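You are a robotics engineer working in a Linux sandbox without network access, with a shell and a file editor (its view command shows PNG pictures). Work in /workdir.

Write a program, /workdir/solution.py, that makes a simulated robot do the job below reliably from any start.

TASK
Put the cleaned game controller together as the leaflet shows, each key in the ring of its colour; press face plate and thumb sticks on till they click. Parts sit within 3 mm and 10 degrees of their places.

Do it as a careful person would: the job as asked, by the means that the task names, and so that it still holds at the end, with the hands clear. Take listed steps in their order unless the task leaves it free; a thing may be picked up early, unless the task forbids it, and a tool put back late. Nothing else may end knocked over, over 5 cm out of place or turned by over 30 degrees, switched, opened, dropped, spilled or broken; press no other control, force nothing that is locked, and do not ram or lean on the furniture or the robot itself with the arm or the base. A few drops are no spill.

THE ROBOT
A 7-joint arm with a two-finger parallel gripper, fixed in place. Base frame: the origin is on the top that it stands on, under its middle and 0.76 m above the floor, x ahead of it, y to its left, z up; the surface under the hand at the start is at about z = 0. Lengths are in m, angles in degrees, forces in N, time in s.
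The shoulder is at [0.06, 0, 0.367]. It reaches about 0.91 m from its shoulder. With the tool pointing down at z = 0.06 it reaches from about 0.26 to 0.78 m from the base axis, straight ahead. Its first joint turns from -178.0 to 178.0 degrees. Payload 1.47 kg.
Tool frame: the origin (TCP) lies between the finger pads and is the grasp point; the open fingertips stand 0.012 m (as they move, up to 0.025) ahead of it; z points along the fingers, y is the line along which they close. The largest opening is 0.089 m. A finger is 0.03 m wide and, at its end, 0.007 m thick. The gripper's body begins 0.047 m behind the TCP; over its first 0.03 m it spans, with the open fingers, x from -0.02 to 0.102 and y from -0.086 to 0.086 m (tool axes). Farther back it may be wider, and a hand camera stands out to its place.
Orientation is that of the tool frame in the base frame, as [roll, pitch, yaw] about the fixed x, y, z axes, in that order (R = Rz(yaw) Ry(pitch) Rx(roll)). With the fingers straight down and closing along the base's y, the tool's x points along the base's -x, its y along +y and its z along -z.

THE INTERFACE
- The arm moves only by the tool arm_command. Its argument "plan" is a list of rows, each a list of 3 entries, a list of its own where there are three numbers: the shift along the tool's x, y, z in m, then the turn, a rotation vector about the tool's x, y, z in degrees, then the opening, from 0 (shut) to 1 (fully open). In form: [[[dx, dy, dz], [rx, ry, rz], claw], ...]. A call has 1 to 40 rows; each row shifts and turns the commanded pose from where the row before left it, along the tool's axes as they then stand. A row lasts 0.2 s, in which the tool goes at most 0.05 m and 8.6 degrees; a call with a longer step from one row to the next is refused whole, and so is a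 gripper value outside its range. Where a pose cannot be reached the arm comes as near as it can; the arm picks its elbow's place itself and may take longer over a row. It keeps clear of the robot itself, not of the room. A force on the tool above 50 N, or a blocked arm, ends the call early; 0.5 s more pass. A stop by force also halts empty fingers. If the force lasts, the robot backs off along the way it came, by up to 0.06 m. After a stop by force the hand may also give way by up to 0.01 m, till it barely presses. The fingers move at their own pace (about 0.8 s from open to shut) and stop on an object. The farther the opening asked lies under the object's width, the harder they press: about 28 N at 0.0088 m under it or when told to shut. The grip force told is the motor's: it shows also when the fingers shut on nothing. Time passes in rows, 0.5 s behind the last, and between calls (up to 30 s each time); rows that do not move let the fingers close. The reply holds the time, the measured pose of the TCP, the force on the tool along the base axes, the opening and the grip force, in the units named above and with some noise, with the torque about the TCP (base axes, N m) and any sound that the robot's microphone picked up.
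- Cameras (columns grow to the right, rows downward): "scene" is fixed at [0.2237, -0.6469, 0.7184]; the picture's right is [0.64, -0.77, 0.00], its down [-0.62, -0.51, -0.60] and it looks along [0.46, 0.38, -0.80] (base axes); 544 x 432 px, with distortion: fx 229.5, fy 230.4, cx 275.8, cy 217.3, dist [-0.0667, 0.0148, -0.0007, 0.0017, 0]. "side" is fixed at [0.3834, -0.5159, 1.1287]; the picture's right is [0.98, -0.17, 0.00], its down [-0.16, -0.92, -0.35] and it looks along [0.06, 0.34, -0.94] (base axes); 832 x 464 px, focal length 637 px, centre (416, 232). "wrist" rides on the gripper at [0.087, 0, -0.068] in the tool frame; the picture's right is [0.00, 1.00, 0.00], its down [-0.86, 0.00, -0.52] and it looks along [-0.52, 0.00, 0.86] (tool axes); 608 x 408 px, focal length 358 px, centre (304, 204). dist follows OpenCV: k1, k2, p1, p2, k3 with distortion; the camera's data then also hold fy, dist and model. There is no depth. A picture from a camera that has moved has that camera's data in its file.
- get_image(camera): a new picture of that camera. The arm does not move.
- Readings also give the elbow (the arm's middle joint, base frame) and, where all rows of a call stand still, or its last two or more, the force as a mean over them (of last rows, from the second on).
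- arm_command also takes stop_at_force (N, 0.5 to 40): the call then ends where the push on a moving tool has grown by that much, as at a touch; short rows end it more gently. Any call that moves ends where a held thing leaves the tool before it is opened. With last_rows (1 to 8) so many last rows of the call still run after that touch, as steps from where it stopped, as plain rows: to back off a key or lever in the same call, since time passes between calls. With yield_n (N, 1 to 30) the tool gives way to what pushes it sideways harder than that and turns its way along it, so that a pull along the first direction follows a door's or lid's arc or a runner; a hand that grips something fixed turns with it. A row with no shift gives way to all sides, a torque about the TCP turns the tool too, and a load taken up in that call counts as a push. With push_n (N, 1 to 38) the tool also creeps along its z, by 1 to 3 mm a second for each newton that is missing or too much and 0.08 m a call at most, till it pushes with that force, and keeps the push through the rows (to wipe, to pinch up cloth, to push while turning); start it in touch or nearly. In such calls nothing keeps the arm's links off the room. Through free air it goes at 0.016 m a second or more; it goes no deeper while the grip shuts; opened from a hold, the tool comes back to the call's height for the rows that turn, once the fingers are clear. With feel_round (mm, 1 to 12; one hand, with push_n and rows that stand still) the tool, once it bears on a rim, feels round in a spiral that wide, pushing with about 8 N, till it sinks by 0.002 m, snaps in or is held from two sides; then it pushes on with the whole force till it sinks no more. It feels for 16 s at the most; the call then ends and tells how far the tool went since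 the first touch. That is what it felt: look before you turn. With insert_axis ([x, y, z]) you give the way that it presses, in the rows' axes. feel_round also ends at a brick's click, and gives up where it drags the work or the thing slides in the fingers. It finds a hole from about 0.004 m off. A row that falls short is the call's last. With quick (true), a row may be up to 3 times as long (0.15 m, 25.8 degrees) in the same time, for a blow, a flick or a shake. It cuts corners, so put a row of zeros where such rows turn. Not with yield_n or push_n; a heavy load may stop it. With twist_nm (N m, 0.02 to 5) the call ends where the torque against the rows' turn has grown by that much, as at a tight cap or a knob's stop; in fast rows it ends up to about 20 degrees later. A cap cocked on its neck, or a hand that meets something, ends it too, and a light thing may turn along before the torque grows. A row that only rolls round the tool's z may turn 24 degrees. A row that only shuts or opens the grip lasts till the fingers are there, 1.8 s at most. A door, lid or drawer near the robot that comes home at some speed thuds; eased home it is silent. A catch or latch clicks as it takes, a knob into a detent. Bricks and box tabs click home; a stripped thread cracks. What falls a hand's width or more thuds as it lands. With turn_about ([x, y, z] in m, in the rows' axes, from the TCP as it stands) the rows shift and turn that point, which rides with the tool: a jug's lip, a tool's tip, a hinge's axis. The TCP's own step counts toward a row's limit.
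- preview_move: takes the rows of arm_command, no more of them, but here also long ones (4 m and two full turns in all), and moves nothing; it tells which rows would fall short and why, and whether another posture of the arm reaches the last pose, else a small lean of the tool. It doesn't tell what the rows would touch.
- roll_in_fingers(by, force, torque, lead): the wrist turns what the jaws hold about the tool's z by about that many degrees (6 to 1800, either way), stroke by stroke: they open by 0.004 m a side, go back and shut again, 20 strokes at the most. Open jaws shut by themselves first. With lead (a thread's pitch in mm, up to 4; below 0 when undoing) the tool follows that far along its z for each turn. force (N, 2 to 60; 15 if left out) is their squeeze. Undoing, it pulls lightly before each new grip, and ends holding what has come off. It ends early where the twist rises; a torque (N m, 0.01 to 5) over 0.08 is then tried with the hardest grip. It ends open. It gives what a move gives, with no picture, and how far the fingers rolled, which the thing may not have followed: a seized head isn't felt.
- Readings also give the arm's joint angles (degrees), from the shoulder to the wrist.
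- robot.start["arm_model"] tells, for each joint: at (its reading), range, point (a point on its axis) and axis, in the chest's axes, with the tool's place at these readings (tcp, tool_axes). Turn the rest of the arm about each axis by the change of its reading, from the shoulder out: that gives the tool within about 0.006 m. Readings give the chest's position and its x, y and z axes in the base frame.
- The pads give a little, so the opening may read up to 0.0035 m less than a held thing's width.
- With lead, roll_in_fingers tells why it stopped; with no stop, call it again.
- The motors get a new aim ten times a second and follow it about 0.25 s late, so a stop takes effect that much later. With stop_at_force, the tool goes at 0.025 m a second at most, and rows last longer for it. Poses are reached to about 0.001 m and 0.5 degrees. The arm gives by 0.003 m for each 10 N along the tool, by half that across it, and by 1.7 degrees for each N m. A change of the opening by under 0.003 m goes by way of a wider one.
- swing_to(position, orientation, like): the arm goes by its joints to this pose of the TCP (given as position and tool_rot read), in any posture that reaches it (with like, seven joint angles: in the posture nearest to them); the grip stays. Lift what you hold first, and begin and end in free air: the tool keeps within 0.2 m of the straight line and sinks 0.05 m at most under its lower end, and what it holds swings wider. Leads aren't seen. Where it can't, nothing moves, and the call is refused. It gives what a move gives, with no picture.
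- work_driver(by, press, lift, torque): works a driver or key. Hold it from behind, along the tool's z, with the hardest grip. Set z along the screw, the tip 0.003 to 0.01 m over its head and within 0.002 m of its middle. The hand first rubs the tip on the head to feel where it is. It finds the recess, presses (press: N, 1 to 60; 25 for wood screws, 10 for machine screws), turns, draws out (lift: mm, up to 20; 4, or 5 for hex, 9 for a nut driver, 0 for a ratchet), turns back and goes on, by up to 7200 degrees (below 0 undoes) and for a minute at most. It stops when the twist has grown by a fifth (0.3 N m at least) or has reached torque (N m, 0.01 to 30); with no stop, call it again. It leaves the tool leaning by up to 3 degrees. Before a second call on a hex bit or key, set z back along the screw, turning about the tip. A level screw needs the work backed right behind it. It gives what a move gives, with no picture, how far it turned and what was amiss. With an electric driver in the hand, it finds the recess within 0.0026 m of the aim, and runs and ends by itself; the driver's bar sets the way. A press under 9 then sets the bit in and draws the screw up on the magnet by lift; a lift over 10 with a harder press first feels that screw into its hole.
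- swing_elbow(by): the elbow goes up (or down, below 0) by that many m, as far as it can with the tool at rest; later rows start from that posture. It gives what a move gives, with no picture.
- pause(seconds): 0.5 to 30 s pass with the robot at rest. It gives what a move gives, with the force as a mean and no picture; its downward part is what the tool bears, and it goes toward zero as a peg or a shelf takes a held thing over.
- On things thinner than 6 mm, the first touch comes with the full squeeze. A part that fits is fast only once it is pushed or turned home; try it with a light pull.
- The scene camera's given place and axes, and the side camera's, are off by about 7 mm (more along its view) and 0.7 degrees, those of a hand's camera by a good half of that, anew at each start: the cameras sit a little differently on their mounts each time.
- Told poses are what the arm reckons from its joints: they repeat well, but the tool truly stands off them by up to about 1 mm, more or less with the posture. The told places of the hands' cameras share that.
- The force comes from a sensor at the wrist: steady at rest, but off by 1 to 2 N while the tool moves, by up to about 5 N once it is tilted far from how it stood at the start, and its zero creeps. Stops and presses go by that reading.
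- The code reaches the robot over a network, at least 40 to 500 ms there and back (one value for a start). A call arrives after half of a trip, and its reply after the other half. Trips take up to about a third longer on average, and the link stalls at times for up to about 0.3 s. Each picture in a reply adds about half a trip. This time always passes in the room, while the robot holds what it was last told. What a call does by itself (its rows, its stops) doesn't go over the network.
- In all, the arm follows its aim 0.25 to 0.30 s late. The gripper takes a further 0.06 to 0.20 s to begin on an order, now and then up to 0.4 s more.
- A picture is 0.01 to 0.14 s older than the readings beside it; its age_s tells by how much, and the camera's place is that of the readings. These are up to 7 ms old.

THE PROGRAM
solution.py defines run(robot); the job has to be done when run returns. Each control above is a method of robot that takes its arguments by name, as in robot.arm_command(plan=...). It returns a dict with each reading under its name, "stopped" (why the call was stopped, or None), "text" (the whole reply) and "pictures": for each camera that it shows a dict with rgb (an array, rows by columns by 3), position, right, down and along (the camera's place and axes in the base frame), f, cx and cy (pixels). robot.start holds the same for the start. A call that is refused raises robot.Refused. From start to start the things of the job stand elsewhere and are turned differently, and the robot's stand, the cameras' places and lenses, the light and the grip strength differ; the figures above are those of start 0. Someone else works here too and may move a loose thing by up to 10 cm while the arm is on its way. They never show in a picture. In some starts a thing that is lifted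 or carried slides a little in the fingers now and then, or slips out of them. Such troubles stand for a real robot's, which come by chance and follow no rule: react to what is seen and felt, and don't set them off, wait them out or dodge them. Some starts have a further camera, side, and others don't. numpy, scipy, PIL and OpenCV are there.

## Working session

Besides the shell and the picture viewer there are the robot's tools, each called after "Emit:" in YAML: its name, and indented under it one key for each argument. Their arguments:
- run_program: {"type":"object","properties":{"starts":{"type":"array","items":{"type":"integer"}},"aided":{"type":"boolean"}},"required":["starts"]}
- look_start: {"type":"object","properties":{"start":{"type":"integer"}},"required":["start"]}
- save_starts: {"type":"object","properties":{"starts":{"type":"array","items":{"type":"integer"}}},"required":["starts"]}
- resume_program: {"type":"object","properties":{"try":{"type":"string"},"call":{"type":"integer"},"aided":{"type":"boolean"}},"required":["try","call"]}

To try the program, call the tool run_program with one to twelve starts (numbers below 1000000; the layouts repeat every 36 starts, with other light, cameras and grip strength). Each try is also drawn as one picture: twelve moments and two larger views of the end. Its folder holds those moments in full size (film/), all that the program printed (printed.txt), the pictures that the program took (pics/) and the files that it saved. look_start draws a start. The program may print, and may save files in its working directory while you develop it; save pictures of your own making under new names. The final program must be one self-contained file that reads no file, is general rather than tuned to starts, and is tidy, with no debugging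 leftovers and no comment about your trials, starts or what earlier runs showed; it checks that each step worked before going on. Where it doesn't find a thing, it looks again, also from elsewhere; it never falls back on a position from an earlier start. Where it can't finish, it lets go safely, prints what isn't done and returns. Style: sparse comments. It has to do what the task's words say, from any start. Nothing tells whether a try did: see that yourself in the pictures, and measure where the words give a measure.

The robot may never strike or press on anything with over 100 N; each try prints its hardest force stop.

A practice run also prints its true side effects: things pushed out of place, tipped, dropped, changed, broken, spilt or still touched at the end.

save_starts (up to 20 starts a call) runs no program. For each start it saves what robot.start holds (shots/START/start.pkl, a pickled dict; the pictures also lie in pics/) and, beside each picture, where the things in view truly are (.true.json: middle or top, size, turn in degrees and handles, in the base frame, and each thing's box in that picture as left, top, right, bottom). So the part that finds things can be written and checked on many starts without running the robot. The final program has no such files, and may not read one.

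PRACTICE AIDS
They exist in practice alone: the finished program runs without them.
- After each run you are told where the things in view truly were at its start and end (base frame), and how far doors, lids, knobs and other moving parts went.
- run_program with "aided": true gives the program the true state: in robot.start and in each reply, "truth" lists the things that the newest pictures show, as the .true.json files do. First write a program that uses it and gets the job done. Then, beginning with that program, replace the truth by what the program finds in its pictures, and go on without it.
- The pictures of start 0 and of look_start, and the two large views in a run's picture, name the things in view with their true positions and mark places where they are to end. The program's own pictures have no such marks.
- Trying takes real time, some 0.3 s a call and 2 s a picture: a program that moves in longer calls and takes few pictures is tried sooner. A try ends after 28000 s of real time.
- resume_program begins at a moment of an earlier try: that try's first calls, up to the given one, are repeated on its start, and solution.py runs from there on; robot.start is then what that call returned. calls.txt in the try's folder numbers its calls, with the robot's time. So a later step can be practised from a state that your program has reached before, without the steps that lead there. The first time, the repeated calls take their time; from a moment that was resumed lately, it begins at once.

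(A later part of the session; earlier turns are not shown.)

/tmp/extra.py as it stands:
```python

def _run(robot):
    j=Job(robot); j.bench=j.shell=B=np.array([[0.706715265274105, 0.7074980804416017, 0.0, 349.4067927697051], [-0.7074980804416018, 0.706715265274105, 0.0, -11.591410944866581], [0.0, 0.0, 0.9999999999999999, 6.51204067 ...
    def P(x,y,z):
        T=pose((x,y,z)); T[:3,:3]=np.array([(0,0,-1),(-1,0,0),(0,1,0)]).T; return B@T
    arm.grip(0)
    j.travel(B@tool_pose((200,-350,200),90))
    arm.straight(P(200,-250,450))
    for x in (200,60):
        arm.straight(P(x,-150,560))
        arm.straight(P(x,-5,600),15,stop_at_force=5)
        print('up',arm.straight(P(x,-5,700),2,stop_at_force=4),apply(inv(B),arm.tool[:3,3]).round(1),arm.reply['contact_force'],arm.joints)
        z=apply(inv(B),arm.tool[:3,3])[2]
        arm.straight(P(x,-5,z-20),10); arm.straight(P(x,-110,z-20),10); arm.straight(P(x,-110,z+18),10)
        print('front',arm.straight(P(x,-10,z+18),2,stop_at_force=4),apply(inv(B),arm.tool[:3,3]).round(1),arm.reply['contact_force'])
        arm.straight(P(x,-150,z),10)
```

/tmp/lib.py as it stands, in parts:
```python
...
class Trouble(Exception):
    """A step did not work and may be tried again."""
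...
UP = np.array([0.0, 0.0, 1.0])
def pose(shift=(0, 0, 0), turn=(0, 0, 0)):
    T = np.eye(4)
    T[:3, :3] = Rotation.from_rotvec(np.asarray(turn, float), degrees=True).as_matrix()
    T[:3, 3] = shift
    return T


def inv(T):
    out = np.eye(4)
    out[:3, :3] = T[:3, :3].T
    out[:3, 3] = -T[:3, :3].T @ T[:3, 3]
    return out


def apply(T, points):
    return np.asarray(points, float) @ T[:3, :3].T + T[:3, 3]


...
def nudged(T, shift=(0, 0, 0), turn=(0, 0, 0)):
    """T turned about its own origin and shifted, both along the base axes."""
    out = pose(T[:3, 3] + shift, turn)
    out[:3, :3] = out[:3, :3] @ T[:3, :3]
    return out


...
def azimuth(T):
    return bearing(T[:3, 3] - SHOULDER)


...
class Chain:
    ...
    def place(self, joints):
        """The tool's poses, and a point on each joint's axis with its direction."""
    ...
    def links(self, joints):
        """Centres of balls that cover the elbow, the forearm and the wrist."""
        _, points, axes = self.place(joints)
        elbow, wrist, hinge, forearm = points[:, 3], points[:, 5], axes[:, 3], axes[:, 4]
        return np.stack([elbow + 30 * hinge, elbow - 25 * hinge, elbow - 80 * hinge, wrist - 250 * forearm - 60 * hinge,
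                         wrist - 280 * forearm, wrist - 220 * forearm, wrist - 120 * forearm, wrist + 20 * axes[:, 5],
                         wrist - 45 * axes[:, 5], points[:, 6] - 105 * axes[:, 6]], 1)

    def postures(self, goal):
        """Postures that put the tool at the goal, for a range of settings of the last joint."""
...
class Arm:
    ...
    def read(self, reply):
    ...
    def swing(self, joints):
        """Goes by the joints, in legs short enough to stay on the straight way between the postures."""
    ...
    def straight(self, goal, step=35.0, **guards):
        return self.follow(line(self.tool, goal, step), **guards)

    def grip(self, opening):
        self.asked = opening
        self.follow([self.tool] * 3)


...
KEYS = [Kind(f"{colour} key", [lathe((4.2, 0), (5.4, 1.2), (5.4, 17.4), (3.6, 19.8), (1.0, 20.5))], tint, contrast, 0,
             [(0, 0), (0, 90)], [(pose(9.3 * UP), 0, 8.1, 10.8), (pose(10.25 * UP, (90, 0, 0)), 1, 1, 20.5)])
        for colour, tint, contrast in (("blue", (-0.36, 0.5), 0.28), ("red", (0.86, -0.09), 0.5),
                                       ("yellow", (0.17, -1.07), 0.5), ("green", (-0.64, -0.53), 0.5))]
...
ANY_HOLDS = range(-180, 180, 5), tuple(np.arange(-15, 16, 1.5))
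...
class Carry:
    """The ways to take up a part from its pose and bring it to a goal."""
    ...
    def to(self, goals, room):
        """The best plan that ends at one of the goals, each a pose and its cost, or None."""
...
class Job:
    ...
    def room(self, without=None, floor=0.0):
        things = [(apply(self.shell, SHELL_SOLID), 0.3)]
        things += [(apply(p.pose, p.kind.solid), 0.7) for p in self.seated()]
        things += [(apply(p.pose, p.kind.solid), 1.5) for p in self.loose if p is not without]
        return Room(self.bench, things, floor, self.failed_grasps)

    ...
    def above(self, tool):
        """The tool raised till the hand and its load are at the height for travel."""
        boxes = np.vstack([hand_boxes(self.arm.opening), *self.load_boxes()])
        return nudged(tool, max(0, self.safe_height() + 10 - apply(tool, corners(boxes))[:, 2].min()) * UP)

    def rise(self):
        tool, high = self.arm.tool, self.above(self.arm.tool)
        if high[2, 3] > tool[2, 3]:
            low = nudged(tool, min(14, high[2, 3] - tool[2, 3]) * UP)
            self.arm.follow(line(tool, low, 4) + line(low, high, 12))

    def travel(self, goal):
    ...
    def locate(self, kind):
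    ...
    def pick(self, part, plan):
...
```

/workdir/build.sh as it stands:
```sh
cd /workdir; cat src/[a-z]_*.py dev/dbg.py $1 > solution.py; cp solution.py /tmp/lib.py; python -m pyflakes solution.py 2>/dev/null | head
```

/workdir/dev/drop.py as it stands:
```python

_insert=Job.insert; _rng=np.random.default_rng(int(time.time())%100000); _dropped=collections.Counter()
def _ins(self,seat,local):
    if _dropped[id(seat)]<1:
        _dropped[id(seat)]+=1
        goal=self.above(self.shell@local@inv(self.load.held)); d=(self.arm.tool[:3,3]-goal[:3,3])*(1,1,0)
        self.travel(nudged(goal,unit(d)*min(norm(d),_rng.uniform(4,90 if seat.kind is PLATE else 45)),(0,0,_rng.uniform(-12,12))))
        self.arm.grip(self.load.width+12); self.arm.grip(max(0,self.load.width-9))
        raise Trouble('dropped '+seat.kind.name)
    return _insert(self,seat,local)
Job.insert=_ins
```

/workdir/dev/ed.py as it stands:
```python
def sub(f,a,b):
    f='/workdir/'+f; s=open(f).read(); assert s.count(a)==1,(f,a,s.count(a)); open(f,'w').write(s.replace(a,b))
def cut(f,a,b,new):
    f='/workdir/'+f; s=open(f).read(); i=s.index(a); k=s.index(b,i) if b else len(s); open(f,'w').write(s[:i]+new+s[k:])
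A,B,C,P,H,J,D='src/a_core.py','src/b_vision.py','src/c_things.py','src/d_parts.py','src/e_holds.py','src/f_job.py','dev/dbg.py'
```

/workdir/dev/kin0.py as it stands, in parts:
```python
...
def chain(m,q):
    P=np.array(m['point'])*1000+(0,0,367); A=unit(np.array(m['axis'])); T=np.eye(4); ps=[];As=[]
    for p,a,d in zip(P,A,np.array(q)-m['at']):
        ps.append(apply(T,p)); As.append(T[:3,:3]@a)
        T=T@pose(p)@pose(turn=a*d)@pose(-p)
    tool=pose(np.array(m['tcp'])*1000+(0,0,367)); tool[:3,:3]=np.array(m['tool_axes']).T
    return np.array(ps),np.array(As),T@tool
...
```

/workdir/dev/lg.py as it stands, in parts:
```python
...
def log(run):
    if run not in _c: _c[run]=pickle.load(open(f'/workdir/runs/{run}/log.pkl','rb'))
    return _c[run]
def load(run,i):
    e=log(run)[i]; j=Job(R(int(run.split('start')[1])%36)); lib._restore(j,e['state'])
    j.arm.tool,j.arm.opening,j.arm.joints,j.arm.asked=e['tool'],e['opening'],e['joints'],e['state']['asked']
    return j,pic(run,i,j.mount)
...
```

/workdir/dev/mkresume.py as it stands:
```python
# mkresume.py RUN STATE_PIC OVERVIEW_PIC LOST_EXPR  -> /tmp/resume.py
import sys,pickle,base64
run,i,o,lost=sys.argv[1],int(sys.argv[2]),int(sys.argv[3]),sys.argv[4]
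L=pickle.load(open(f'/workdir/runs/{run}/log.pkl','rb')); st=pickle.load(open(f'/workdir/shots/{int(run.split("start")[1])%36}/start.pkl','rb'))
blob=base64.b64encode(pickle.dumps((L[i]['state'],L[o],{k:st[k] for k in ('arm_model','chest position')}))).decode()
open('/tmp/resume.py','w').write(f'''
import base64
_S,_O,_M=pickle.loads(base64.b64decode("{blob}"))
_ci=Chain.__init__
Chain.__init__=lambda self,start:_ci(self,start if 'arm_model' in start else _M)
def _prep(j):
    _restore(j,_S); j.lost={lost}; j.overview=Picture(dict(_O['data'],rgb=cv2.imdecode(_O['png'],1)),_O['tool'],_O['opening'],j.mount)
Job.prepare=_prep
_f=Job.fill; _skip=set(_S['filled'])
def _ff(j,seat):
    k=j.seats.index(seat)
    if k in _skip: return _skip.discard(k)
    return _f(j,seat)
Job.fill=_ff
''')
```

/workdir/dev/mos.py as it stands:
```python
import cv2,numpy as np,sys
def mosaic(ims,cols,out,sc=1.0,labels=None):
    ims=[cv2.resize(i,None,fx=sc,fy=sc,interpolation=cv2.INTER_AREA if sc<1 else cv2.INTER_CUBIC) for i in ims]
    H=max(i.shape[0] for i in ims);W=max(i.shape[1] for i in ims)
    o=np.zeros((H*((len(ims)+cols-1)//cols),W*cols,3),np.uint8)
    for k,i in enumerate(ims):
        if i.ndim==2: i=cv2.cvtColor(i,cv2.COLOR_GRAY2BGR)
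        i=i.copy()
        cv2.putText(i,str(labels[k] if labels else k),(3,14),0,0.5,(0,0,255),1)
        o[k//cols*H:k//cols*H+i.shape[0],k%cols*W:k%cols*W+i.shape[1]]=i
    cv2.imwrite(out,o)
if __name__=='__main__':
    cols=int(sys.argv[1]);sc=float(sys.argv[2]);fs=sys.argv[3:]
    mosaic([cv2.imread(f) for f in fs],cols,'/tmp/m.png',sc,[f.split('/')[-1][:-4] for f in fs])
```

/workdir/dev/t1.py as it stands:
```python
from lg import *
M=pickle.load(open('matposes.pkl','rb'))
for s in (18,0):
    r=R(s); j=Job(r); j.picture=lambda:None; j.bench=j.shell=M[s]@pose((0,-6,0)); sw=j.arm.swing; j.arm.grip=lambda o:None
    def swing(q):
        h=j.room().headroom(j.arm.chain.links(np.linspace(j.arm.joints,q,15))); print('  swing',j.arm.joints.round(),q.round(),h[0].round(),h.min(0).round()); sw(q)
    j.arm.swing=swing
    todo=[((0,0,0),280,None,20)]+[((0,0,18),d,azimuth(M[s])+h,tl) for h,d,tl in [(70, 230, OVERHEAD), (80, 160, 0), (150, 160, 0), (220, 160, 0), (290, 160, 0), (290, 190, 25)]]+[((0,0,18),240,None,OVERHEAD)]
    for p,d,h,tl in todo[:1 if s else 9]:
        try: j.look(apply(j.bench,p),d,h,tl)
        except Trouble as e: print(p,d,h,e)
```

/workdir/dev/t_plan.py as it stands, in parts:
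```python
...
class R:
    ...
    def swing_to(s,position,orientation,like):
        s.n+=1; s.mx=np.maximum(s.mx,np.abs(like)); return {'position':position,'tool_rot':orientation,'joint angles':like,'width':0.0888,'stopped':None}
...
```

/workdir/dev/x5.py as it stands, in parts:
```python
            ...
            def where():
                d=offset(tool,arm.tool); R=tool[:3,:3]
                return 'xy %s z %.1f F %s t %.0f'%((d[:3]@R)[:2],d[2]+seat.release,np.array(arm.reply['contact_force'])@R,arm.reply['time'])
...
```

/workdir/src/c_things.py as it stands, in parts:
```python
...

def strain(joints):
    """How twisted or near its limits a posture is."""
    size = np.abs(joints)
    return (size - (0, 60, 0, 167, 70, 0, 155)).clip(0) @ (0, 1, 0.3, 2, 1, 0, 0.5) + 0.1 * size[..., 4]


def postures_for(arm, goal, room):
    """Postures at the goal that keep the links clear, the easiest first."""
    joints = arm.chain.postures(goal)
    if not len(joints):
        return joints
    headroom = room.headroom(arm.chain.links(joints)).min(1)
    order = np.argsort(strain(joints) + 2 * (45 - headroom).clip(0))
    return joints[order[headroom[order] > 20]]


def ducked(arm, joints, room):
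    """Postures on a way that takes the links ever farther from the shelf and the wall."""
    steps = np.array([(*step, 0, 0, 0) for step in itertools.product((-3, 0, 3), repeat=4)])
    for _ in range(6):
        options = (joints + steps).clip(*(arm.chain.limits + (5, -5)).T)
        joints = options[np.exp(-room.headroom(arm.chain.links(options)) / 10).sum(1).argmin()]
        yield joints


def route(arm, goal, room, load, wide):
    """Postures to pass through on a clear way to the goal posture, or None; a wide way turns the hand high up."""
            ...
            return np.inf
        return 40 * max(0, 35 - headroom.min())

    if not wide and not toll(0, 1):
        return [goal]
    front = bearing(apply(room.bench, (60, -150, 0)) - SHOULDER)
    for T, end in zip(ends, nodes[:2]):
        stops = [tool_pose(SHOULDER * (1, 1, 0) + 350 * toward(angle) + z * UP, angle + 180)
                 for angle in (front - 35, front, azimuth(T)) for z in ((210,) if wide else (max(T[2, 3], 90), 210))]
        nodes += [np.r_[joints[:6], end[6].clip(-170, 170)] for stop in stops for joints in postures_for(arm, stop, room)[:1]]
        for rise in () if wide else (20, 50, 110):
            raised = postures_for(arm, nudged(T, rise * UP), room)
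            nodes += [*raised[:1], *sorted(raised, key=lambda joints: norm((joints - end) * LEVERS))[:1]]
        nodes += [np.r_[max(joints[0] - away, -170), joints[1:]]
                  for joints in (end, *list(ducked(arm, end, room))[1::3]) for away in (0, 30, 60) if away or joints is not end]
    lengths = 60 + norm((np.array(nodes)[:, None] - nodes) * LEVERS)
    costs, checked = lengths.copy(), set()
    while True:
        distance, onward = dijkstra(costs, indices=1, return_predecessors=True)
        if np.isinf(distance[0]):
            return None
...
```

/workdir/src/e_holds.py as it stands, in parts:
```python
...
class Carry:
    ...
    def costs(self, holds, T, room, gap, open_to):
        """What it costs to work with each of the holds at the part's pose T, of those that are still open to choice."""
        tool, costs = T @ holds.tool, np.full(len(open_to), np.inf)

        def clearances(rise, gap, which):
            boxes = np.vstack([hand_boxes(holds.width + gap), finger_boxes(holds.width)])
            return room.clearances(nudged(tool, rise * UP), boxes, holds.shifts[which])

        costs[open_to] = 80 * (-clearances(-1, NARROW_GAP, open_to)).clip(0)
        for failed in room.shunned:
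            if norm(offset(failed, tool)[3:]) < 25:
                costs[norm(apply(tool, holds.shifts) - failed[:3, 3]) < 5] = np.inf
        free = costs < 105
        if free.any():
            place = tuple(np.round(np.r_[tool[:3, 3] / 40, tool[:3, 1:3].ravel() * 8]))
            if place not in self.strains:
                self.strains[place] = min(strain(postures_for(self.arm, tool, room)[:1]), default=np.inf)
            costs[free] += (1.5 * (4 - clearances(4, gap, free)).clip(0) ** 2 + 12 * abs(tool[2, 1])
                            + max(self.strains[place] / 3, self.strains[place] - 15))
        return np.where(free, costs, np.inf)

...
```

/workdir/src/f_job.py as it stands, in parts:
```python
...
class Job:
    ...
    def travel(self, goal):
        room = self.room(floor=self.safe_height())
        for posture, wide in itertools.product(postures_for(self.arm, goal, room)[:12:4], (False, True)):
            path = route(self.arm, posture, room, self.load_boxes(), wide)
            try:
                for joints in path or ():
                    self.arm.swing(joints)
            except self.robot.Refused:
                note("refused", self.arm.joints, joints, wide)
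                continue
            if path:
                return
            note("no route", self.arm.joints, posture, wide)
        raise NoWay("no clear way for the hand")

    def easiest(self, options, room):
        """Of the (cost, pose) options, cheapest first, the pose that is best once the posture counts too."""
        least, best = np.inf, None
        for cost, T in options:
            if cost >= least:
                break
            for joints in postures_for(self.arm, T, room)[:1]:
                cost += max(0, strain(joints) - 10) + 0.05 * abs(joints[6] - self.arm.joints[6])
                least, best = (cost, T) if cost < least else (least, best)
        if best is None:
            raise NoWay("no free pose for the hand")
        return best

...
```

```bash
cd /workdir/dev; python - <<'EOF'
from ed import *
cut(C,'def strain(joints):','def ducked(','''def postures_for(arm, goal, room):
    """The postures at the goal that keep the links clear, the easiest first, and how strained that one is."""
    joints = arm.chain.postures(goal)
    if not len(joints):
        return joints, np.inf
    size, headroom = np.abs(joints), room.headroom(arm.chain.links(joints)).min(1)
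    strains = (size - (0, 60, 0, 167, 70, 0, 155)).clip(0) @ (0, 1, 0.3, 2, 1, 0, 0.5) + 0.1 * size[:, 4]
    strains = np.where(headroom > 20, strains + (42 - headroom).clip(0), np.inf)
    return joints[np.argsort(strains)[:np.isfinite(strains).sum()]], strains.min()


''')
sub(C,'for joints in postures_for(arm, stop, room)[:1]]','for joints in postures_for(arm, stop, room)[0][:1]]')
sub(C,'raised = postures_for(arm, nudged(T, rise * UP), room)\n','raised = postures_for(arm, nudged(T, rise * UP), room)[0]\n')
sub(C,'(front - 35, front, azimuth(T))','(front - 55, front, azimuth(T))')
sub(H,'min(strain(postures_for(self.arm, tool, room)[:1]), default=np.inf)','postures_for(self.arm, tool, room)[1]')
sub(J,'postures_for(self.arm, goal, room)[:12:4]','postures_for(self.arm, goal, room)[0][:12:4]')
sub(J,'''            for joints in postures_for(self.arm, T, room)[:1]:
                cost += max(0, strain(joints) - 10) + 0.05 * abs(joints[6] - self.arm.joints[6])
''','''            postures, strain = postures_for(self.arm, T, room)
            for joints in postures[:1]:
                cost += 3 * max(0, strain - 10) + 0.05 * abs(joints[6] - self.arm.joints[6])
''')
EOF
cd ..; sh build.sh; cd dev; python t1.py | cut -c1-200;  (python t_reach.py $(seq 0 17) > /tmp/r1.txt 2>&1 & python t_reach.py $(seq 18 35) > /tmp/r2.txt 2>&1; wait); cat /tmp/r1.txt /tmp/r2.txt
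```

```text
  swing [-48.  -1.  -7. 118.  -0.  63. 125.] [-37. -10.  -8. 153. -26.  49. 135.] [ 61. 104. 148.  61.  26.   3.  22.  77.  77.  69.] [ 61. 104. 148.  61.  26.   3.  22.  77.  77.  69.]
  swing [-104.  -54.   73.  130.   52.   79.  124.] [-164.  -54.   73.  130.   52.   79.  124.] [121.  78.  36.  22.  63.  74.  94. 117. 117. 109.] [121.  78.  36.  22.  63.  74.  94. 117. 117. 109.]
  swing [-164.  -54.   73.  130.   52.   79.  124.] [-92.  -8.   0. 152.   0.  36. 166.] [121.  79.  40.  69.  72. 111. 192. 267. 223. 306.] [ 29.  28.  20.  58.  29.  80. 123. 155. 158. 231.]
  swing [-92.  -8.   0. 152.   0.  36. 166.] [ -1.  -6.   2. 147.  -7.  58. 166.] [113. 136. 110. 177. 193. 155. 123. 155. 158. 231.] [ 89. 126. 110.  76.  41.  51. 112. 155. 158. 152.]
  swing [ -1.  -6.   2. 147.  -7.  58. 166.] [ 15.  -9. -10. 159. -25.  41. 138.] [ 89. 126. 163.  76.  41.  51. 112. 178. 187. 152.] [ 89. 126. 163.  76.  41.  51.  98. 120. 146. 152.]
  swing [ 15.  -9. -10. 159. -25.  41. 138.] [ -2.   2.   0. 166.  -0.  12. 100.] [109. 144. 178.  96.  60.  75.  98. 120. 146. 165.] [ 67. 105. 144.  96.  55.  75.  71.  91.  95. 165.]
  swing [ -2.   2.   0. 166.  -0.  12. 100.] [ -3.   1.   0. 167.  -0.  12.  30.] [ 67. 105. 144. 110.  62. 108.  71.  91.  95. 166.] [ 67. 105. 144. 110.  62. 108.  67.  87.  91. 162.]
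  swing [ -3.   1.   0. 167.  -0.  12.  30.] [ -4.   1.  -0. 167.   0.  12. -41.] [ 68. 107. 147. 112.  63. 109.  67.  87.  91. 162.] [ 68. 107. 147. 112.  63. 109.  67.  87.  91. 162.]
  swing [ -4.   1.  -0. 167.   0.  12. -41.] [  -4.    2.   -0.  166.    0.   12. -112.] [ 69. 108. 148. 114.  64. 110.  67.  87.  91. 162.] [ 67. 106. 147. 113.  63. 109.  67.  87.  91. 162.]
  swing [  -4.    2.   -0.  166.    0.   12. -112.] [ -29.    7.   10.  151.   28.   42. -152.] [ 67. 106. 147. 113.  63. 109.  72.  92.  96. 167.] [ 66. 106. 147. 113.  63. 106.  72.  92.  96. 167.]
  swing [ -29.    7.   10.  151.   28.   42. -152.] [ -50.    3.   25.  145.   26.   56. -151.] [ 73. 121. 169. 131.  75. 108. 133. 179. 153. 204.] [ 73. 121. 169. 131.  75. 102. 133. 179. 153. 204.]
0 [11, 31, 26, 6, 8, 8, 13, 13, 14, 9, 8] min 22 [20.0, 34.0, 37.0] [] 18
1 [10, 26, 26, 4, 8, 8, 13, 13, 5, 9, 8] min 41 [35.0, 42.0, 42.0] [] 16
2 [10, 26, 26, 4, 8, 8, 13, 13, 5, 9, 8] min 41 [35.0, 42.0, 42.0] [] 15
3 [10, 26, 26, 4, 8, 8, 13, 13, 5, 9, 8] min 56 [36.0, 38.0, 42.0] [] 16
4 [10, 26, 26, 4, 8, 8, 13, 13, 5, 9, 8] min 48 [39.0, 42.0, 42.0] [] 17
5 [10, 26, 26, 4, 8, 8, 13, 13, 5, 9, 8] min 39 [39.0, 42.0, 42.0] [] 17
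6 [10, 26, 26, 4, 8, 8, 13, 13, 5, 9, 8] min 49 [35.0, 39.0, 42.0] [] 18
7 [10, 26, 26, 4, 8, 8, 13, 13, 8, 9, 8] min 37 [39.0, 40.0, 41.0] [] 17
8 [10, 26, 26, 4, 8, 8, 13, 13, 5, 9, 8] min 42 [38.0, 45.0, 45.0] [] 16
9 [10, 26, 26, 4, 8, 8, 13, 13, 5, 9, 8] min 86 [42.0, 49.0, 49.0] [] 18
10 [10, 26, 26, 4, 8, 8, 13, 13, 5, 9, 8] min 17 [39.0, 42.0, 42.0] [] 17
11 [10, 27, 26, 4, 8, 8, 13, 13, 6, 9, 8] min 32 [37.0, 50.0, 53.0] [] 17
12 [11, 32, 26, 5, 8, 8, 13, 13, 14, 9, 8] min 41 [34.0, 37.0, 40.0] [] 18
13 [10, 27, 26, 5, 8, 8, 13, 13, 9, 9, 8] min 50 [28.0, 32.0, 38.0] [] 16
14 [10, 26, 26, 4, 8, 8, 13, 13, 5, 9, 8] min 49 [35.0, 39.0, 43.0] [] 18
15 [10, 26, 26, 4, 8, 8, 13, 13, 5, 9, 8] min 74 [41.0, 49.0, 49.0] [] 16
16 [10, 27, 26, 5, 8, 8, 13, 13, 9, 9, 8] min 30 [28.0, 32.0, 38.0] [] 18
17 [11, 32, 26, 5, 8, 8, 13, 13, 14, 9, 8] min 41 [34.0, 37.0, 40.0] [] 18
18 [12, 28, 26, 6, 8, 8, 13, 13, 13, 9, 9] min 5 [36.0, 36.0, 36.0] [] 16
19 [10, 27, 26, 5, 8, 8, 13, 13, 9, 9, 8] min 48 [28.0, 32.0, 38.0] [] 16
20 [10, 26, 26, 4, 8, 8, 13, 13, 5, 9, 8] min 67 [43.0, 45.0, 45.0] [] 15
21 [10, 26, 26, 4, 8, 8, 13, 13, 5, 9, 8] min 18 [38.0, 42.0, 45.0] [] 16
22 [10, 27, 26, 5, 8, 8, 13, 13, 9, 9, 8] min 73 [28.0, 32.0, 38.0] [] 16
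23 [10, 26, 26, 4, 8, 8, 13, 13, 8, 9, 8] min 41 [36.0, 36.0, 38.0] [] 16
24 [10, 26, 26, 4, 8, 8, 13, 13, 8, 9, 8] min 46 [33.0, 34.0, 36.0] [] 17
25 [10, 26, 26, 4, 8, 8, 13, 13, 5, 9, 8] min 41 [35.0, 42.0, 42.0] [] 16
26 [10, 26, 26, 4, 8, 8, 13, 13, 5, 9, 8] min 41 [35.0, 42.0, 42.0] [] 16
27 [10, 27, 26, 4, 8, 8, 13, 13, 6, 9, 8] min 68 [37.0, 50.0, 53.0] [] 18
28 [10, 27, 26, 4, 8, 8, 13, 13, 6, 9, 8] min 69 [37.0, 50.0, 52.0] [] 16
29 [12, 28, 26, 7, 8, 9, 13, 13, 11, 10, 10] min 29 [18.0, 21.0, 24.0] [] 26
30 [10, 26, 26, 4, 8, 8, 13, 13, 5, 9, 8] min 49 [43.0, 45.0, 45.0] [] 16
31 [10, 26, 26, 4, 8, 8, 13, 13, 5, 9, 8] min 42 [38.0, 45.0, 45.0] [] 16
32 [10, 26, 26, 4, 8, 8, 13, 13, 5, 9, 8] min 33 [39.0, 42.0, 42.0] [] 16
33 [10, 27, 26, 5, 8, 8, 13, 13, 9, 9, 8] min 50 [28.0, 32.0, 38.0] [] 16
34 [10, 26, 26, 4, 8, 8, 13, 13, 5, 9, 8] min 41 [35.0, 42.0, 42.0] [] 15
35 [12, 28, 27, 7, 8, 9, 13, 13, 11, 10, 10] min 39 [18.0, 22.0, 24.0] [] 26
```

```bash
cd /workdir; cat > dev/lay.py <<'EOF'

_fetch=Job.fetch; _laid=[]
def _fe(self,seat):
    if seat is self.seats[7] and not _laid:
        _laid.append(1); part=self.locate(seat.kind); room=self.room(part)
        goals=[(self.shell@pose((60,-11.6,23.5))@pose(turn=(0,90,0)),0)]
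        plan=Carry(self.arm,seat.kind,part.pose,ANY_HOLDS,room).to(goals,room); self.pick(part,plan)
        T=plan.goal@inv(self.load.held); self.travel(self.above(T)); self.arm.straight(T,4,stop_at_force=4)
        self.arm.grip(self.load.width+4); self.rise(); self.arm.grip(1); raise Trouble('laid')
    if seat in self.seats[:8]: _dropped[id(seat)]=1
    return _fetch(self,seat)
Job.fetch=_fe
EOF
cat dev/drop.py dev/lay.py > /tmp/extra.py; sh build.sh /tmp/extra.py
```

```text
(no output)
```

Emit:
run_program:
  starts: [0]

```text
start 0: the program ran to its end; ended at 386 s after 228 calls; force stops 0; side effects: none; picture: runs/038_start0/film.png
truly, at the start (base frame, m): rumble motor middle [0.274, -0.212, 0.007], turned -74.0 degrees; rumble motor middle [0.434, -0.219, 0.013], turned -41.0 degrees; orange battery middle [0.52, -0.173, 0.013], turned 45.0 degrees; yellow push key middle [0.442, -0.338, 0.01], turned 103.0 degrees; red push key middle [0.491, -0.209, 0.016], turned -60.0 degrees; green push key middle [0.413, -0.319, 0.01], turned -33.0 degrees; blue push key middle [0.423, -0.168, 0.016], turned -45.0 degrees; cross key middle [0.474, -0.256, 0.016], turned 115.0 degrees; face plate middle [0.22, 0.117, 0.011], turned -45.0 degrees; thumb stick middle [0.571, -0.125, 0.018], turned 170.0 degrees; thumb stick middle [0.498, -0.144, 0.018], turned 75.0 degrees; controller shell middle [0.349, -0.011, 0.022], turned -45.0 degrees; blue work mat middle [0.354, -0.007, 0.008], turned -45.0 degrees; kitchen scale tare button middle [0.675, -0.11, 0.019], slid to -0.0 (shut 0.0, open 0.002); measuring jug middle [0.516, 0.163, 0.073], turned -35.0 degrees; kitchen scale middle [0.697, -0.01, 0.009], turned -45.0 degrees
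truly, at the end (base frame, m): rumble motor middle [0.286, 0.013, 0.017], turned -26.0 degrees; rumble motor middle [0.375, -0.075, 0.017], turned -161.0 degrees; orange battery middle [0.368, 0.007, 0.017], turned 135.0 degrees; yellow push key middle [0.409, -0.022, 0.028], turned 118.0 degrees; red push key middle [0.409, -0.042, 0.028], turned -51.0 degrees; green push key middle [0.413, -0.319, 0.01], turned -33.0 degrees; blue push key middle [0.39, -0.023, 0.028], turned -33.0 degrees; cross key middle [0.329, 0.038, 0.028], turned 45.0 degrees; face plate middle [0.22, 0.117, 0.011], turned -45.0 degrees; thumb stick middle [0.571, -0.125, 0.018], turned 170.0 degrees; thumb stick middle [0.498, -0.144, 0.018], turned 75.0 degrees; right bench drawer middle [0.451, -0.383, -0.127], slid to 0.0 (shut 0.0, open 0.31); controller leaflet middle [0.742, -0.318, 0.133], turned -45.0 degrees; blue work mat middle [0.354, -0.007, 0.008], turned -45.0 degrees; controller shell middle [0.35, -0.011, 0.022], turned -45.0 degrees; kitchen scale middle [0.697, -0.01, 0.009], turned -45.0 degrees
truly, parts that move: kitchen scale tare button slides from 0 (shut) to 2 (open) mm: -0 at the start, -0 to -0 on the way, -0 at the end; right bench drawer slides from 0 (shut) to 310 (open) mm: 0 at the start, 0 to 0 on the way, 0 at the end; left bench drawer slides from 0 (shut) to 310 (open) mm: 0 at the start, 0 to 0 on the way, 0 at the end
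the cross key has slid in the fingers
 _run(robot)
         ~~~~^^^^^^^
  File "solution.py", line 1659, in run
    job.assemble()
    ~~~~~~~~~~~~^^
  File "solution.py", line 1643, in assemble
    self.persist(self.fill, seat)
    ~~~~~~~~~~~~^^^^^^^^^^^^^^^^^
  File "solution.py", line 1624, in persist
    return step(*details)
  File "solution.py", line 1590, in fill
    local, self.clicks_before = self.fetch(seat), self.arm.clicks
                                ~~~~~~~~~~^^^^^^
  File "solution.py", line 1719, in _fe
    plan=Carry(self.arm,seat.kind,part.pose,ANY_HOLDS,room).to(goals,room); self.pick(part,plan)
                                                                            ~~~~~~~~~^^^^^^^^^^^
  File "solution.py", line 1370, in pick
    arm, kind, source = self.arm, part.kind, plan.source
                                             ^^^^^^^^^^^
AttributeError: 'NoneType' object has no attribute 'source'

filled 7 clicks 0 cpu 79
```

```bash
cd /workdir/dev; tail -12 ../runs/038_start0/notes.txt; cat > t1.py <<'EOF'
from lg import *
L=log('038_start0'); print(len(L)); j,p=load('038_start0',len(L)-1)
part=[q for q in j.loose if q.kind is KEYS[3]][0]; room=j.room(part); c=Carry(j.arm,part.kind,part.pose,ANY_HOLDS,room)
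for z in (20,23,26):
  for yaw in (0,180):
    plan=c.to([(j.shell@pose((60,-11.6,z),(0,0,yaw))@pose(turn=(0,90,0)),0)],room); print(z,yaw,plan and plan.cost)
EOF
python t1.py
```

```text
 328 p51 circled [0.2 0.3] 12.30
 335 p52 shell [ 1.7 1.1 -0.1 0.1] 0.96
 335 p52 sits red key [0.4 0.0 0.1] 0.66 0.03
 345 p55 found yellow key [ 297.8 -164.2  4.3] 0.03 0.82
 345 p55 hold [10.5 0.0 23.2] 0.00 10.80 7.09 12.99
 356 p56 hover [-0.1 0.1 0.0] 0.91 0.87
 362 p56 gripped 10.70 [-0.1 0.1 -0.5]
 366 p57 in hand [-0.1 -0.1 2.1] 0.91
 366 p57 shell [ 1.4 0.9 -0.1 0.2] 0.91
 370 p57 down [0.0 0.0] 12.06 14.20
 376 p58 shell [1.4 1.1 0.0 0.2] 0.92
 376 p58 sits yellow key [0.5 0.5 0.0] 0.76 0.02
62
20 0 None
20 180 None
23 0 None
23 180 96.29071288623152
26 0 161.61195985701764
26 180 71.23535124388074
```

```bash
cd /workdir; sed -i 's/pose((60,-11.6,23.5))@pose/pose((60,-11.6,24.5),(0,0,180))@pose/' dev/lay.py; python dev/mkresume.py 038_start0 61 59 None; cat /tmp/resume.py dev/drop.py dev/lay.py > /tmp/extra.py; sh build.sh /tmp/extra.py; tail -2 runs/038_start0/calls.txt
```

```text
227 386.1 s swing_to
228 386.1 s get_image
```

Emit:
resume_program:
  try: "038_start0"
  call: 227

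```text
start 0: the program ran to its end; ended at 1045 s after 351 calls; force stops 0; side effects: none; picture: runs/039_start0/film.png
truly, at the start (base frame, m): rumble motor middle [0.274, -0.212, 0.007], turned -74.0 degrees; rumble motor middle [0.434, -0.219, 0.013], turned -41.0 degrees; orange battery middle [0.52, -0.173, 0.013], turned 45.0 degrees; yellow push key middle [0.442, -0.338, 0.01], turned 103.0 degrees; red push key middle [0.491, -0.209, 0.016], turned -60.0 degrees; green push key middle [0.413, -0.319, 0.01], turned -33.0 degrees; blue push key middle [0.423, -0.168, 0.016], turned -45.0 degrees; cross key middle [0.474, -0.256, 0.016], turned 115.0 degrees; face plate middle [0.22, 0.117, 0.011], turned -45.0 degrees; thumb stick middle [0.571, -0.125, 0.018], turned 170.0 degrees; thumb stick middle [0.498, -0.144, 0.018], turned 75.0 degrees; controller shell middle [0.349, -0.011, 0.022], turned -45.0 degrees; blue work mat middle [0.354, -0.007, 0.008], turned -45.0 degrees; kitchen scale tare button middle [0.675, -0.11, 0.019], slid to -0.0 (shut 0.0, open 0.002); measuring jug middle [0.516, 0.163, 0.073], turned -35.0 degrees; kitchen scale middle [0.697, -0.01, 0.009], turned -45.0 degrees
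truly, at the end (base frame, m): 
truly, parts that move: kitchen scale tare button slides from 0 (shut) to 2 (open) mm: -0 at the start, -0 to -0 on the way, -0 at the end; right bench drawer slides from 0 (shut) to 310 (open) mm: 0 at the start, 0 to 0 on the way, 0 at the end; left bench drawer slides from 0 (shut) to 310 (open) mm: 0 at the start, 0 to 0 on the way, 0 at the end
no clear way for the hand
the held thing left the tool; the commanded pose is now the me
dropped face plate
no clear way for the hand
dropped thumb stick
dropped thumb stick
filled 11 clicks 3 cpu 90
```

```bash
cd /workdir; grep -v -E "^ *[0-9]+ p[0-9]+ (shell|rings|down|circled)" runs/039_start0/notes.txt | cut -c1-170
```

```text
 402 p2 hover [-0.1 0.2 0.0] 0.78 0.86
 408 p2 gripped 10.70 [-0.3 0.5 -1.9]
 410 p2 no route [-41.6 44.5 -0.9 93.0  1.1 67.5  0.2] [ 90.2  49.0 -50.6 158.1 -102.8  29.8 -159.0] False
 410 p2 no route [-41.6 44.5 -0.9 93.0  1.1 67.5  0.2] [ 90.2  49.0 -50.6 158.1 -102.8  29.8 -159.0] True
 410 p2 TROUBLE no clear way for the hand
 436 p4 found green key [ 0.5 84.3 10.8] 0.07 0.82
 436 p4 hold [-10.5  0.0 23.2] 0.00 10.80 7.09 14.02
 445 p5 hover [ 0.0 -0.1 -0.0] 0.76 0.80
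 450 p5 gripped 10.70 [ 0.5 -0.4 -0.3]
 454 p5 TROUBLE the held thing left the tool; the commanded pose is now the measured one
 460 p6 changes [21.9]
 477 p9 fallen green key [ 8.0 74.2 10.6] 1.59 0.76
 477 p9 restage green key 1.59 0.00 [ 3.0 0.0 16.2] 14.17 [130.0  0.0 10.2] 8.12 8.12
 485 p10 hover [ 0.3 -0.0 0.0] 0.77 0.75
 491 p10 gripped 10.70 [ 0.4 -0.2 -0.7]
 513 p12 found green key [129.5 -0.5 10.1] 0.02 0.80
 513 p12 hold [-10.5  0.0 23.2] 0.00 10.80 7.09 12.98
 521 p13 hover [-0.2 0.2 0.0] 0.78 0.78
 526 p13 gripped 10.70 [ 0.6 -0.6 -1.1]
 534 p14 in hand [-0.7 -0.3 2.6] 0.93
 545 p15 sits green key [0.4 0.2 0.0] 0.80 0.04
 550 p17 sits battery [-0.2 -0.5 0.1] 0.89 0.07
 550 p17 sits motor [-0.1 0.3 0.1] 0.74 0.11
 550 p17 sits motor [ 0.2 -0.4 0.1] 0.64 0.06
 550 p17 sits cross key [ 0.2 -0.4 -0.0] 0.45 0.02
 550 p17 sits blue key [ 0.4 0.5 -0.0] 0.70 0.07
 550 p17 sits red key [ 0.2 0.4 -0.0] 0.72 0.02
 550 p17 sits yellow key [ 0.3 0.6 -0.0] 0.80 0.01
 550 p17 sits green key [0.3 0.2 0.0] 0.65 0.01
 553 p18 plate [-128.6 128.7  5.4  0.1  -0.2  0.1] 0.99
 553 p18 found face plate [-182.0  -1.0  5.4] 0.18 0.99
 553 p18 hold [ 0.0 13.5 20.3] -8.00 58.20 11.42 12.22
 568 p19 hover [-0.2 -0.2 -0.1] 0.91 0.83
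 574 p19 gripped 58.80 [ 0.3 -0.5 -0.9]
 586 p19 TROUBLE dropped face plate
 592 p20 plate [155.2 36.7 44.0 -19.9 18.2 175.4] 0.20
 598 p21 plate [-54.3 33.9 28.5 13.4 -15.6 -7.5] 0.98
 598 p21 found face plate [-62.3 -14.8 28.5] 20.58 0.98
 598 p21 restage face plate 20.58 0.00 [ 1.5 13.5 22.3] 9.14 [ 200.0 -170.0  -1.5] 23.51 23.51
 611 p22 hover [ 1.0 -0.1 -0.1] 0.88 0.83
 616 p22 gripped 58.80 [-1.5 -0.9 0.1]
 618 p22 refused [ -38.4  10.1  4.0 160.3 -119.0 -25.1 137.9] [-45.8  6.3  5.8 127.9  0.4 55.9  5.2] False
 618 p22 refused [ -38.4  10.1  4.0 160.3 -119.0 -25.1 137.9] [-39.7 -11.9  0.1 150.9  0.0 41.0  5.2] True
 618 p22 refused [ -38.4  10.1  4.0 160.3 -119.0 -25.1 137.9] [-45.8  6.3  5.8 127.9  0.4 55.9  5.2] False
 618 p22 refused [ -38.4  10.1  4.0 160.3 -119.0 -25.1 137.9] [-76.2 15.9  5.7 115.7 -10.9 39.3 13.2] True
 618 p22 refused [ -38.4  10.1  4.0 160.3 -119.0 -25.1 137.9] [-78.3  8.0 39.0 127.8 -4.8 56.0  9.2] False
 618 p22 refused [ -38.4  10.1  4.0 160.3 -119.0 -25.1 137.9] [-92.0 13.5 27.2 115.1 -21.9 41.2 21.2] True
 618 p22 TROUBLE no clear way for the hand
 620 p22 refused [ -38.2  9.9  3.9 160.2 -119.3 -25.2 138.4] [-45.8  6.3  5.8 127.9  0.4 55.9  5.2] False
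 620 p22 refused [ -38.2  9.9  3.9 160.2 -119.3 -25.2 138.4] [-39.7 -11.9  0.1 150.9  0.0 41.0  5.2] True
 620 p22 refused [ -38.2  9.9  3.9 160.2 -119.3 -25.2 138.4] [-45.8  6.3  5.8 127.9  0.4 55.9  5.2] False
 620 p22 refused [ -38.2  9.9  3.9 160.2 -119.3 -25.2 138.4] [-76.2 15.9  5.7 115.7 -10.9 39.3 13.2] True
 622 p22 refused [ -59.2  6.6  27.6 157.6 -131.9 -26.6 154.7] [-77.0 25.5 36.2 130.1 -21.9 41.2 21.2] False
 622 p22 refused [ -59.2  6.6  27.6 157.6 -131.9 -26.6 154.7] [-77.0 25.5 36.2 130.1 -21.9 41.2 21.2] True
 622 p22 refused [ -59.2  6.6  27.6 157.6 -131.9 -26.6 154.7] [-78.2  2.0 40.3 159.5  0.1 28.9  7.4] False
 622 p22 refused [ -59.2  6.6  27.6 157.6 -131.9 -26.6 154.7] [-78.2  2.0 40.3 159.5  0.1 28.9  7.4] True
 622 p22 refused [ -59.2  6.6  27.6 157.6 -131.9 -26.6 154.7] [-115.2  6.5  74.8 159.4 -11.0  29.4  15.4] False
 622 p22 refused [ -59.2  6.6  27.6 157.6 -131.9 -26.6 154.7] [-115.2  6.5  74.8 159.4 -11.0  29.4  15.4] True
 622 p22 refused [ -59.2  6.6  27.6 157.6 -131.9 -26.6 154.7] [-121.9  11.9  79.0 158.8 -22.1  31.0  23.4] False
 622 p22 refused [ -59.2  6.6  27.6 157.6 -131.9 -26.6 154.7] [-121.9  11.9  79.0 158.8 -22.1  31.0  23.4] True
 655 p23 plate [-128.3 129.8  5.4  0.1  -0.1  -0.6] 0.99
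 655 p23 found face plate [-182.5  0.0  5.4] 0.13 0.99
 655 p23 hold [ 0.0 13.5 20.3] -8.00 58.20 11.42 11.99
 669 p24 hover [ 0.2 -0.6 0.0] 0.80 0.81
 675 p24 gripped 58.80 [ 0.3 0.2 -0.8]
 683 p25 in hand [-0.6 0.5 -0.2] 0.90
 696 p26 sits face plate [ 0.0 -0.0 -0.0] 0.82 0.02
 712 p29 found thumb stick [236.5 77.2 12.4] 0.04 0.81
 712 p29 hold [ 2.2 0.0 28.1] -16.00 18.80 7.19 11.04
 719 p30 hover [0.4 0.2 0.0] 0.77 0.74
 725 p30 gripped 18.90 [ 0.0 0.2 -0.4]
 734 p30 TROUBLE dropped thumb stick
 741 p31 changes [52.7]
 751 p34 fallen thumb stick [-6.5 15.0 35.5] 74.07 0.72
 751 p34 restage thumb stick 74.07 0.00 [-4.3 0.0 26.9] 6.93 [-0.0 85.0 12.4] 17.30 17.30
 766 p35 hover [0.2 0.2 0.0] 0.84 0.73
 772 p35 gripped 18.90 [-1.1 -0.3 -0.9]
 799 p37 found thumb stick [-1.0 84.1 12.0] 0.03 0.76
 799 p37 hold [ 2.0 0.0 27.4] 0.00 18.80 7.20 9.98
 812 p38 hover [0.3 0.2 0.0] 0.90 0.72
 818 p38 gripped 18.90 [ 0.4 -1.0 -0.7]
 826 p39 in hand [-1.2 -0.3 0.3] 0.67
 839 p39 push 7 65.70 None [-0.5 -3.3 5.8]
 841 p39 push 11 60.70 snap [-2.2 -3.6 12.5]
 848 p40 sits thumb stick [-0.5 -0.0 -0.1] 0.77 0.02
 855 p43 found thumb stick [199.0 12.3 12.3] 0.06 0.86
 855 p43 hold [ 0.0 0.0 27.4] 0.00 18.80 7.20 8.43
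 867 p44 hover [-0.1 -0.1 0.0] 0.87 0.78
 873 p44 gripped 18.90 [-0.3 0.1 -0.5]
 882 p44 TROUBLE dropped thumb stick
 890 p45 changes [58.0]
 896 p48 fallen thumb stick [49.0 14.5 36.8] 96.17 0.65
 896 p48 restage thumb stick 96.17 90.00 [15.4 0.0 23.1] 2.63 [-0.0 85.0 9.4] 32.61 56.14
 914 p49 hover [-0.1 -0.2 0.0] 0.75 0.71
 919 p49 gripped 9.60 [ 0.4 0.3 -1.4]
 946 p51 found thumb stick [ 0.6 83.0 9.9] 90.02 0.43
 946 p51 restage thumb stick 90.02 0.00 [-2.6 0.0 25.3] 5.16 [130.0  0.0 12.4] 22.10 22.10
 962 p52 hover [-0.1 -0.6 -0.0] 0.61 0.49
 969 p52 gripped 18.90 [ 0.7 1.4 -0.8]
1001 p54 found thumb stick [131.7 -0.9 12.4] 0.01 0.86
1001 p54 hold [ 0.0 0.0 27.4] 0.00 18.80 7.20 8.42
1009 p55 hover [ 0.1 0.1 -0.0] 0.90 0.77
1014 p55 gripped 18.90 [-0.1 -0.5 -0.4]
1018 p56 in hand [-0.6 -0.1 1.0] 0.65
1025 p56 push 7 66.80 None [-2.5 -1.8 5.3]
1028 p56 push 11 65.60 None [-3.9 -1.8 10.7]
1030 p56 push 15 61.10 snap [-4.9 -1.5 14.2]
1037 p57 sits thumb stick [ 0.4 -0.2 0.1] 0.70 0.03
1043 p59 sits face plate [-0.0 -0.0 -0.0] 0.76 0.01
1043 p59 sits thumb stick [-0.2 -0.3 -0.0] 0.81 0.01
1043 p59 sits thumb stick [ 0.4 -0.3 0.0] 0.78 0.01
```

View /workdir/runs/039_start0/film.png

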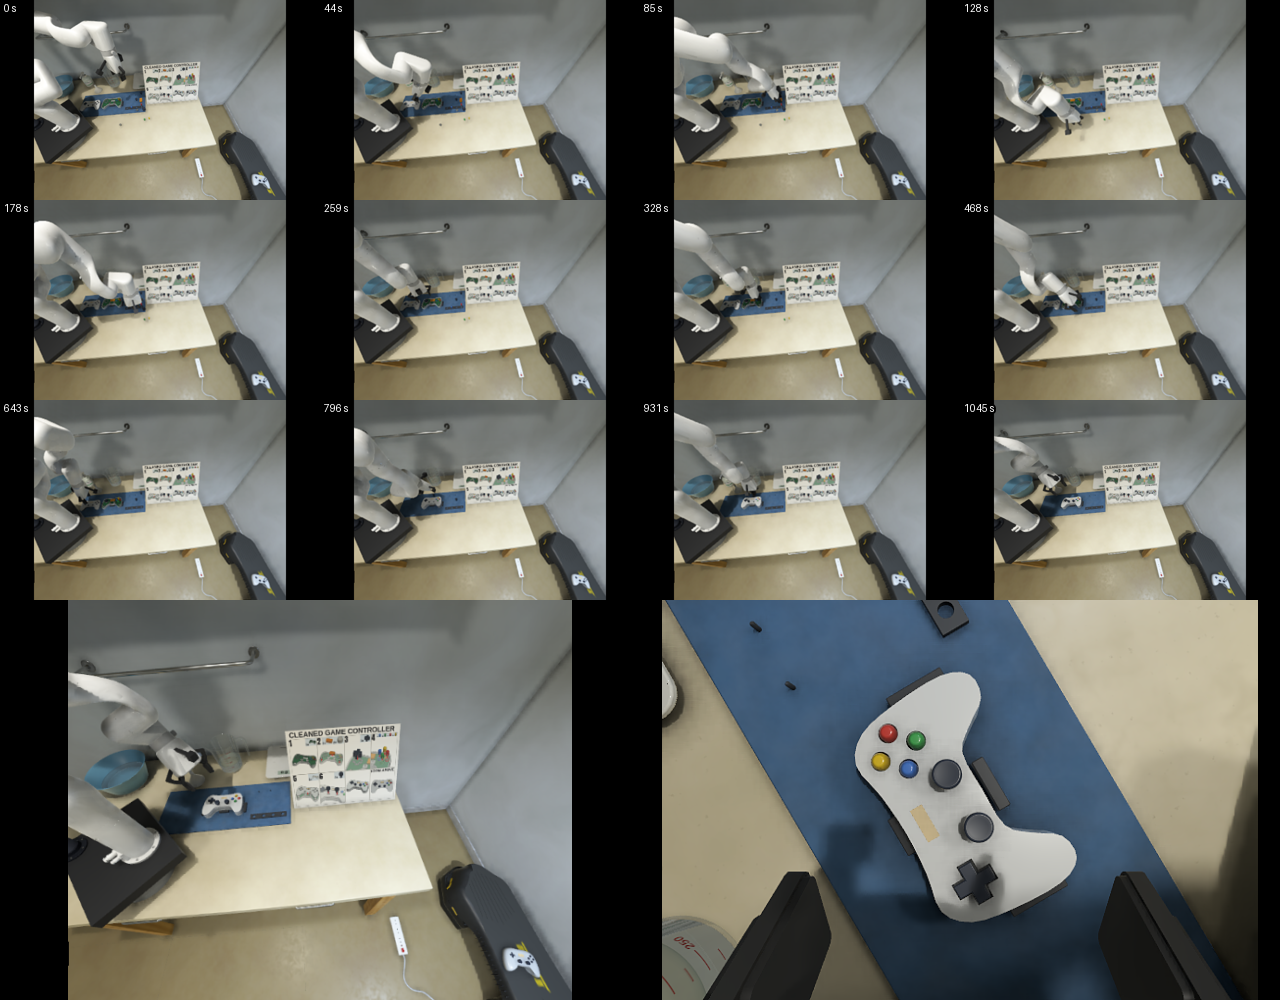

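```bash
cd /workdir; python - <<'EOF'
import pickle,numpy as np
L=pickle.load(open('/workdir/runs/033_start0/log.pkl','rb')); B=L[-1]['state']['bench']
open('/tmp/extra.py','w').write(f'''
def _run(robot):
    j=Job(robot); j.bench=j.shell=B=np.array({B.tolist()}); arm=j.arm
    def to(like):
        like=np.array(like,float); T=arm.chain.place(like[None])[0][0]
        try:
            arm.read(robot.swing_to(position=(T[:3,3]/1000).tolist(),orientation=Rotation.from_matrix(T[:3,:3]).as_euler("xyz",degrees=True).tolist(),like=like.tolist())); print('ok',like.round(),arm.joints.round()); return True
        except robot.Refused as e: print('refused',like.round(),apply(inv(B),T[:3,3]).round(),str(e)[:260])
    q=np.array([-38.4,10.1,4,160.3,-119,-25.1,137.9]); g=np.array([-45.8,6.3,5.8,127.9,0.4,55.9,5.2])
    T=arm.chain.place(q[None])[0][0]; print(apply(inv(B),T[:3,3]),postures_for(arm,T,j.room())[0][:3].round())
    for p in route(arm,q,j.room(floor=39),[],False): arm.swing(p)
    print(arm.joints)
    for u in (1/3,1/6,1/2,2/3,1):
        if to(q+(g-q)*u): to(q)
''')
EOF
sh build.sh /tmp/extra.py; grep -E "^ *6(0|1)[0-9]\." runs/039_start0/moves.txt
```

```text
 604.9 [-203.9    9.6  142.7] t25 w67.7 F[-0.1 -0.1 -0.6]   q[60.2, -15.8, -2.0, 167.0, -25.0, 49.3, 153.1]
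 606.7 [-96.7  62.7 116.6] t20 w67.7 F[-0.1 -0.3 -0.5]   q[26.5, -5.8, 0.1, 165.5, -53.4, 25.1, 143.8]
 608.1 [-42.6  39.7  90.9] t8 w68.1 F[ 0.1 -0.4 -0.4]   q[-7.4, 4.0, 2.8, 163.7, -82.2, 1.5, 135.3]
 609.5 [-58.8 -11.3  97.5] t-10 w67.7 F[-0.1 -0.4 -0.5]   q[-38.9, 13.9, 2.6, 162.4, -108.8, -23.0, 124.1]
 610.6 [-59.5  -9.9  77.2] t-10 w67.7 F[ 0.6 -0.2 -0.7]   q[-46.2, 18.5, 8.6, 165.6, -92.7, -19.4, 104.9]
 614.0 [-59.1 -11.2  53.8] t-10 w67.7 F[ 0.4  0.  -0.4]   q[-40.2, 23.6, 4.2, 169.8, -66.5, -22.6, 79.2]
 615.6 [-59.  -11.4  54. ] t-10 w58.8 F[ 0.4 -0.7  0.1]   q[-40.2, 23.6, 4.2, 169.8, -66.5, -22.6, 79.2]
 617.7 [-58.7 -10.9 115.1] t-10 w58.8 F[ 0.3 -0.4 -1.1]   q[-38.4, 10.1, 4.0, 160.3, -119.0, -25.1, 137.9]
```

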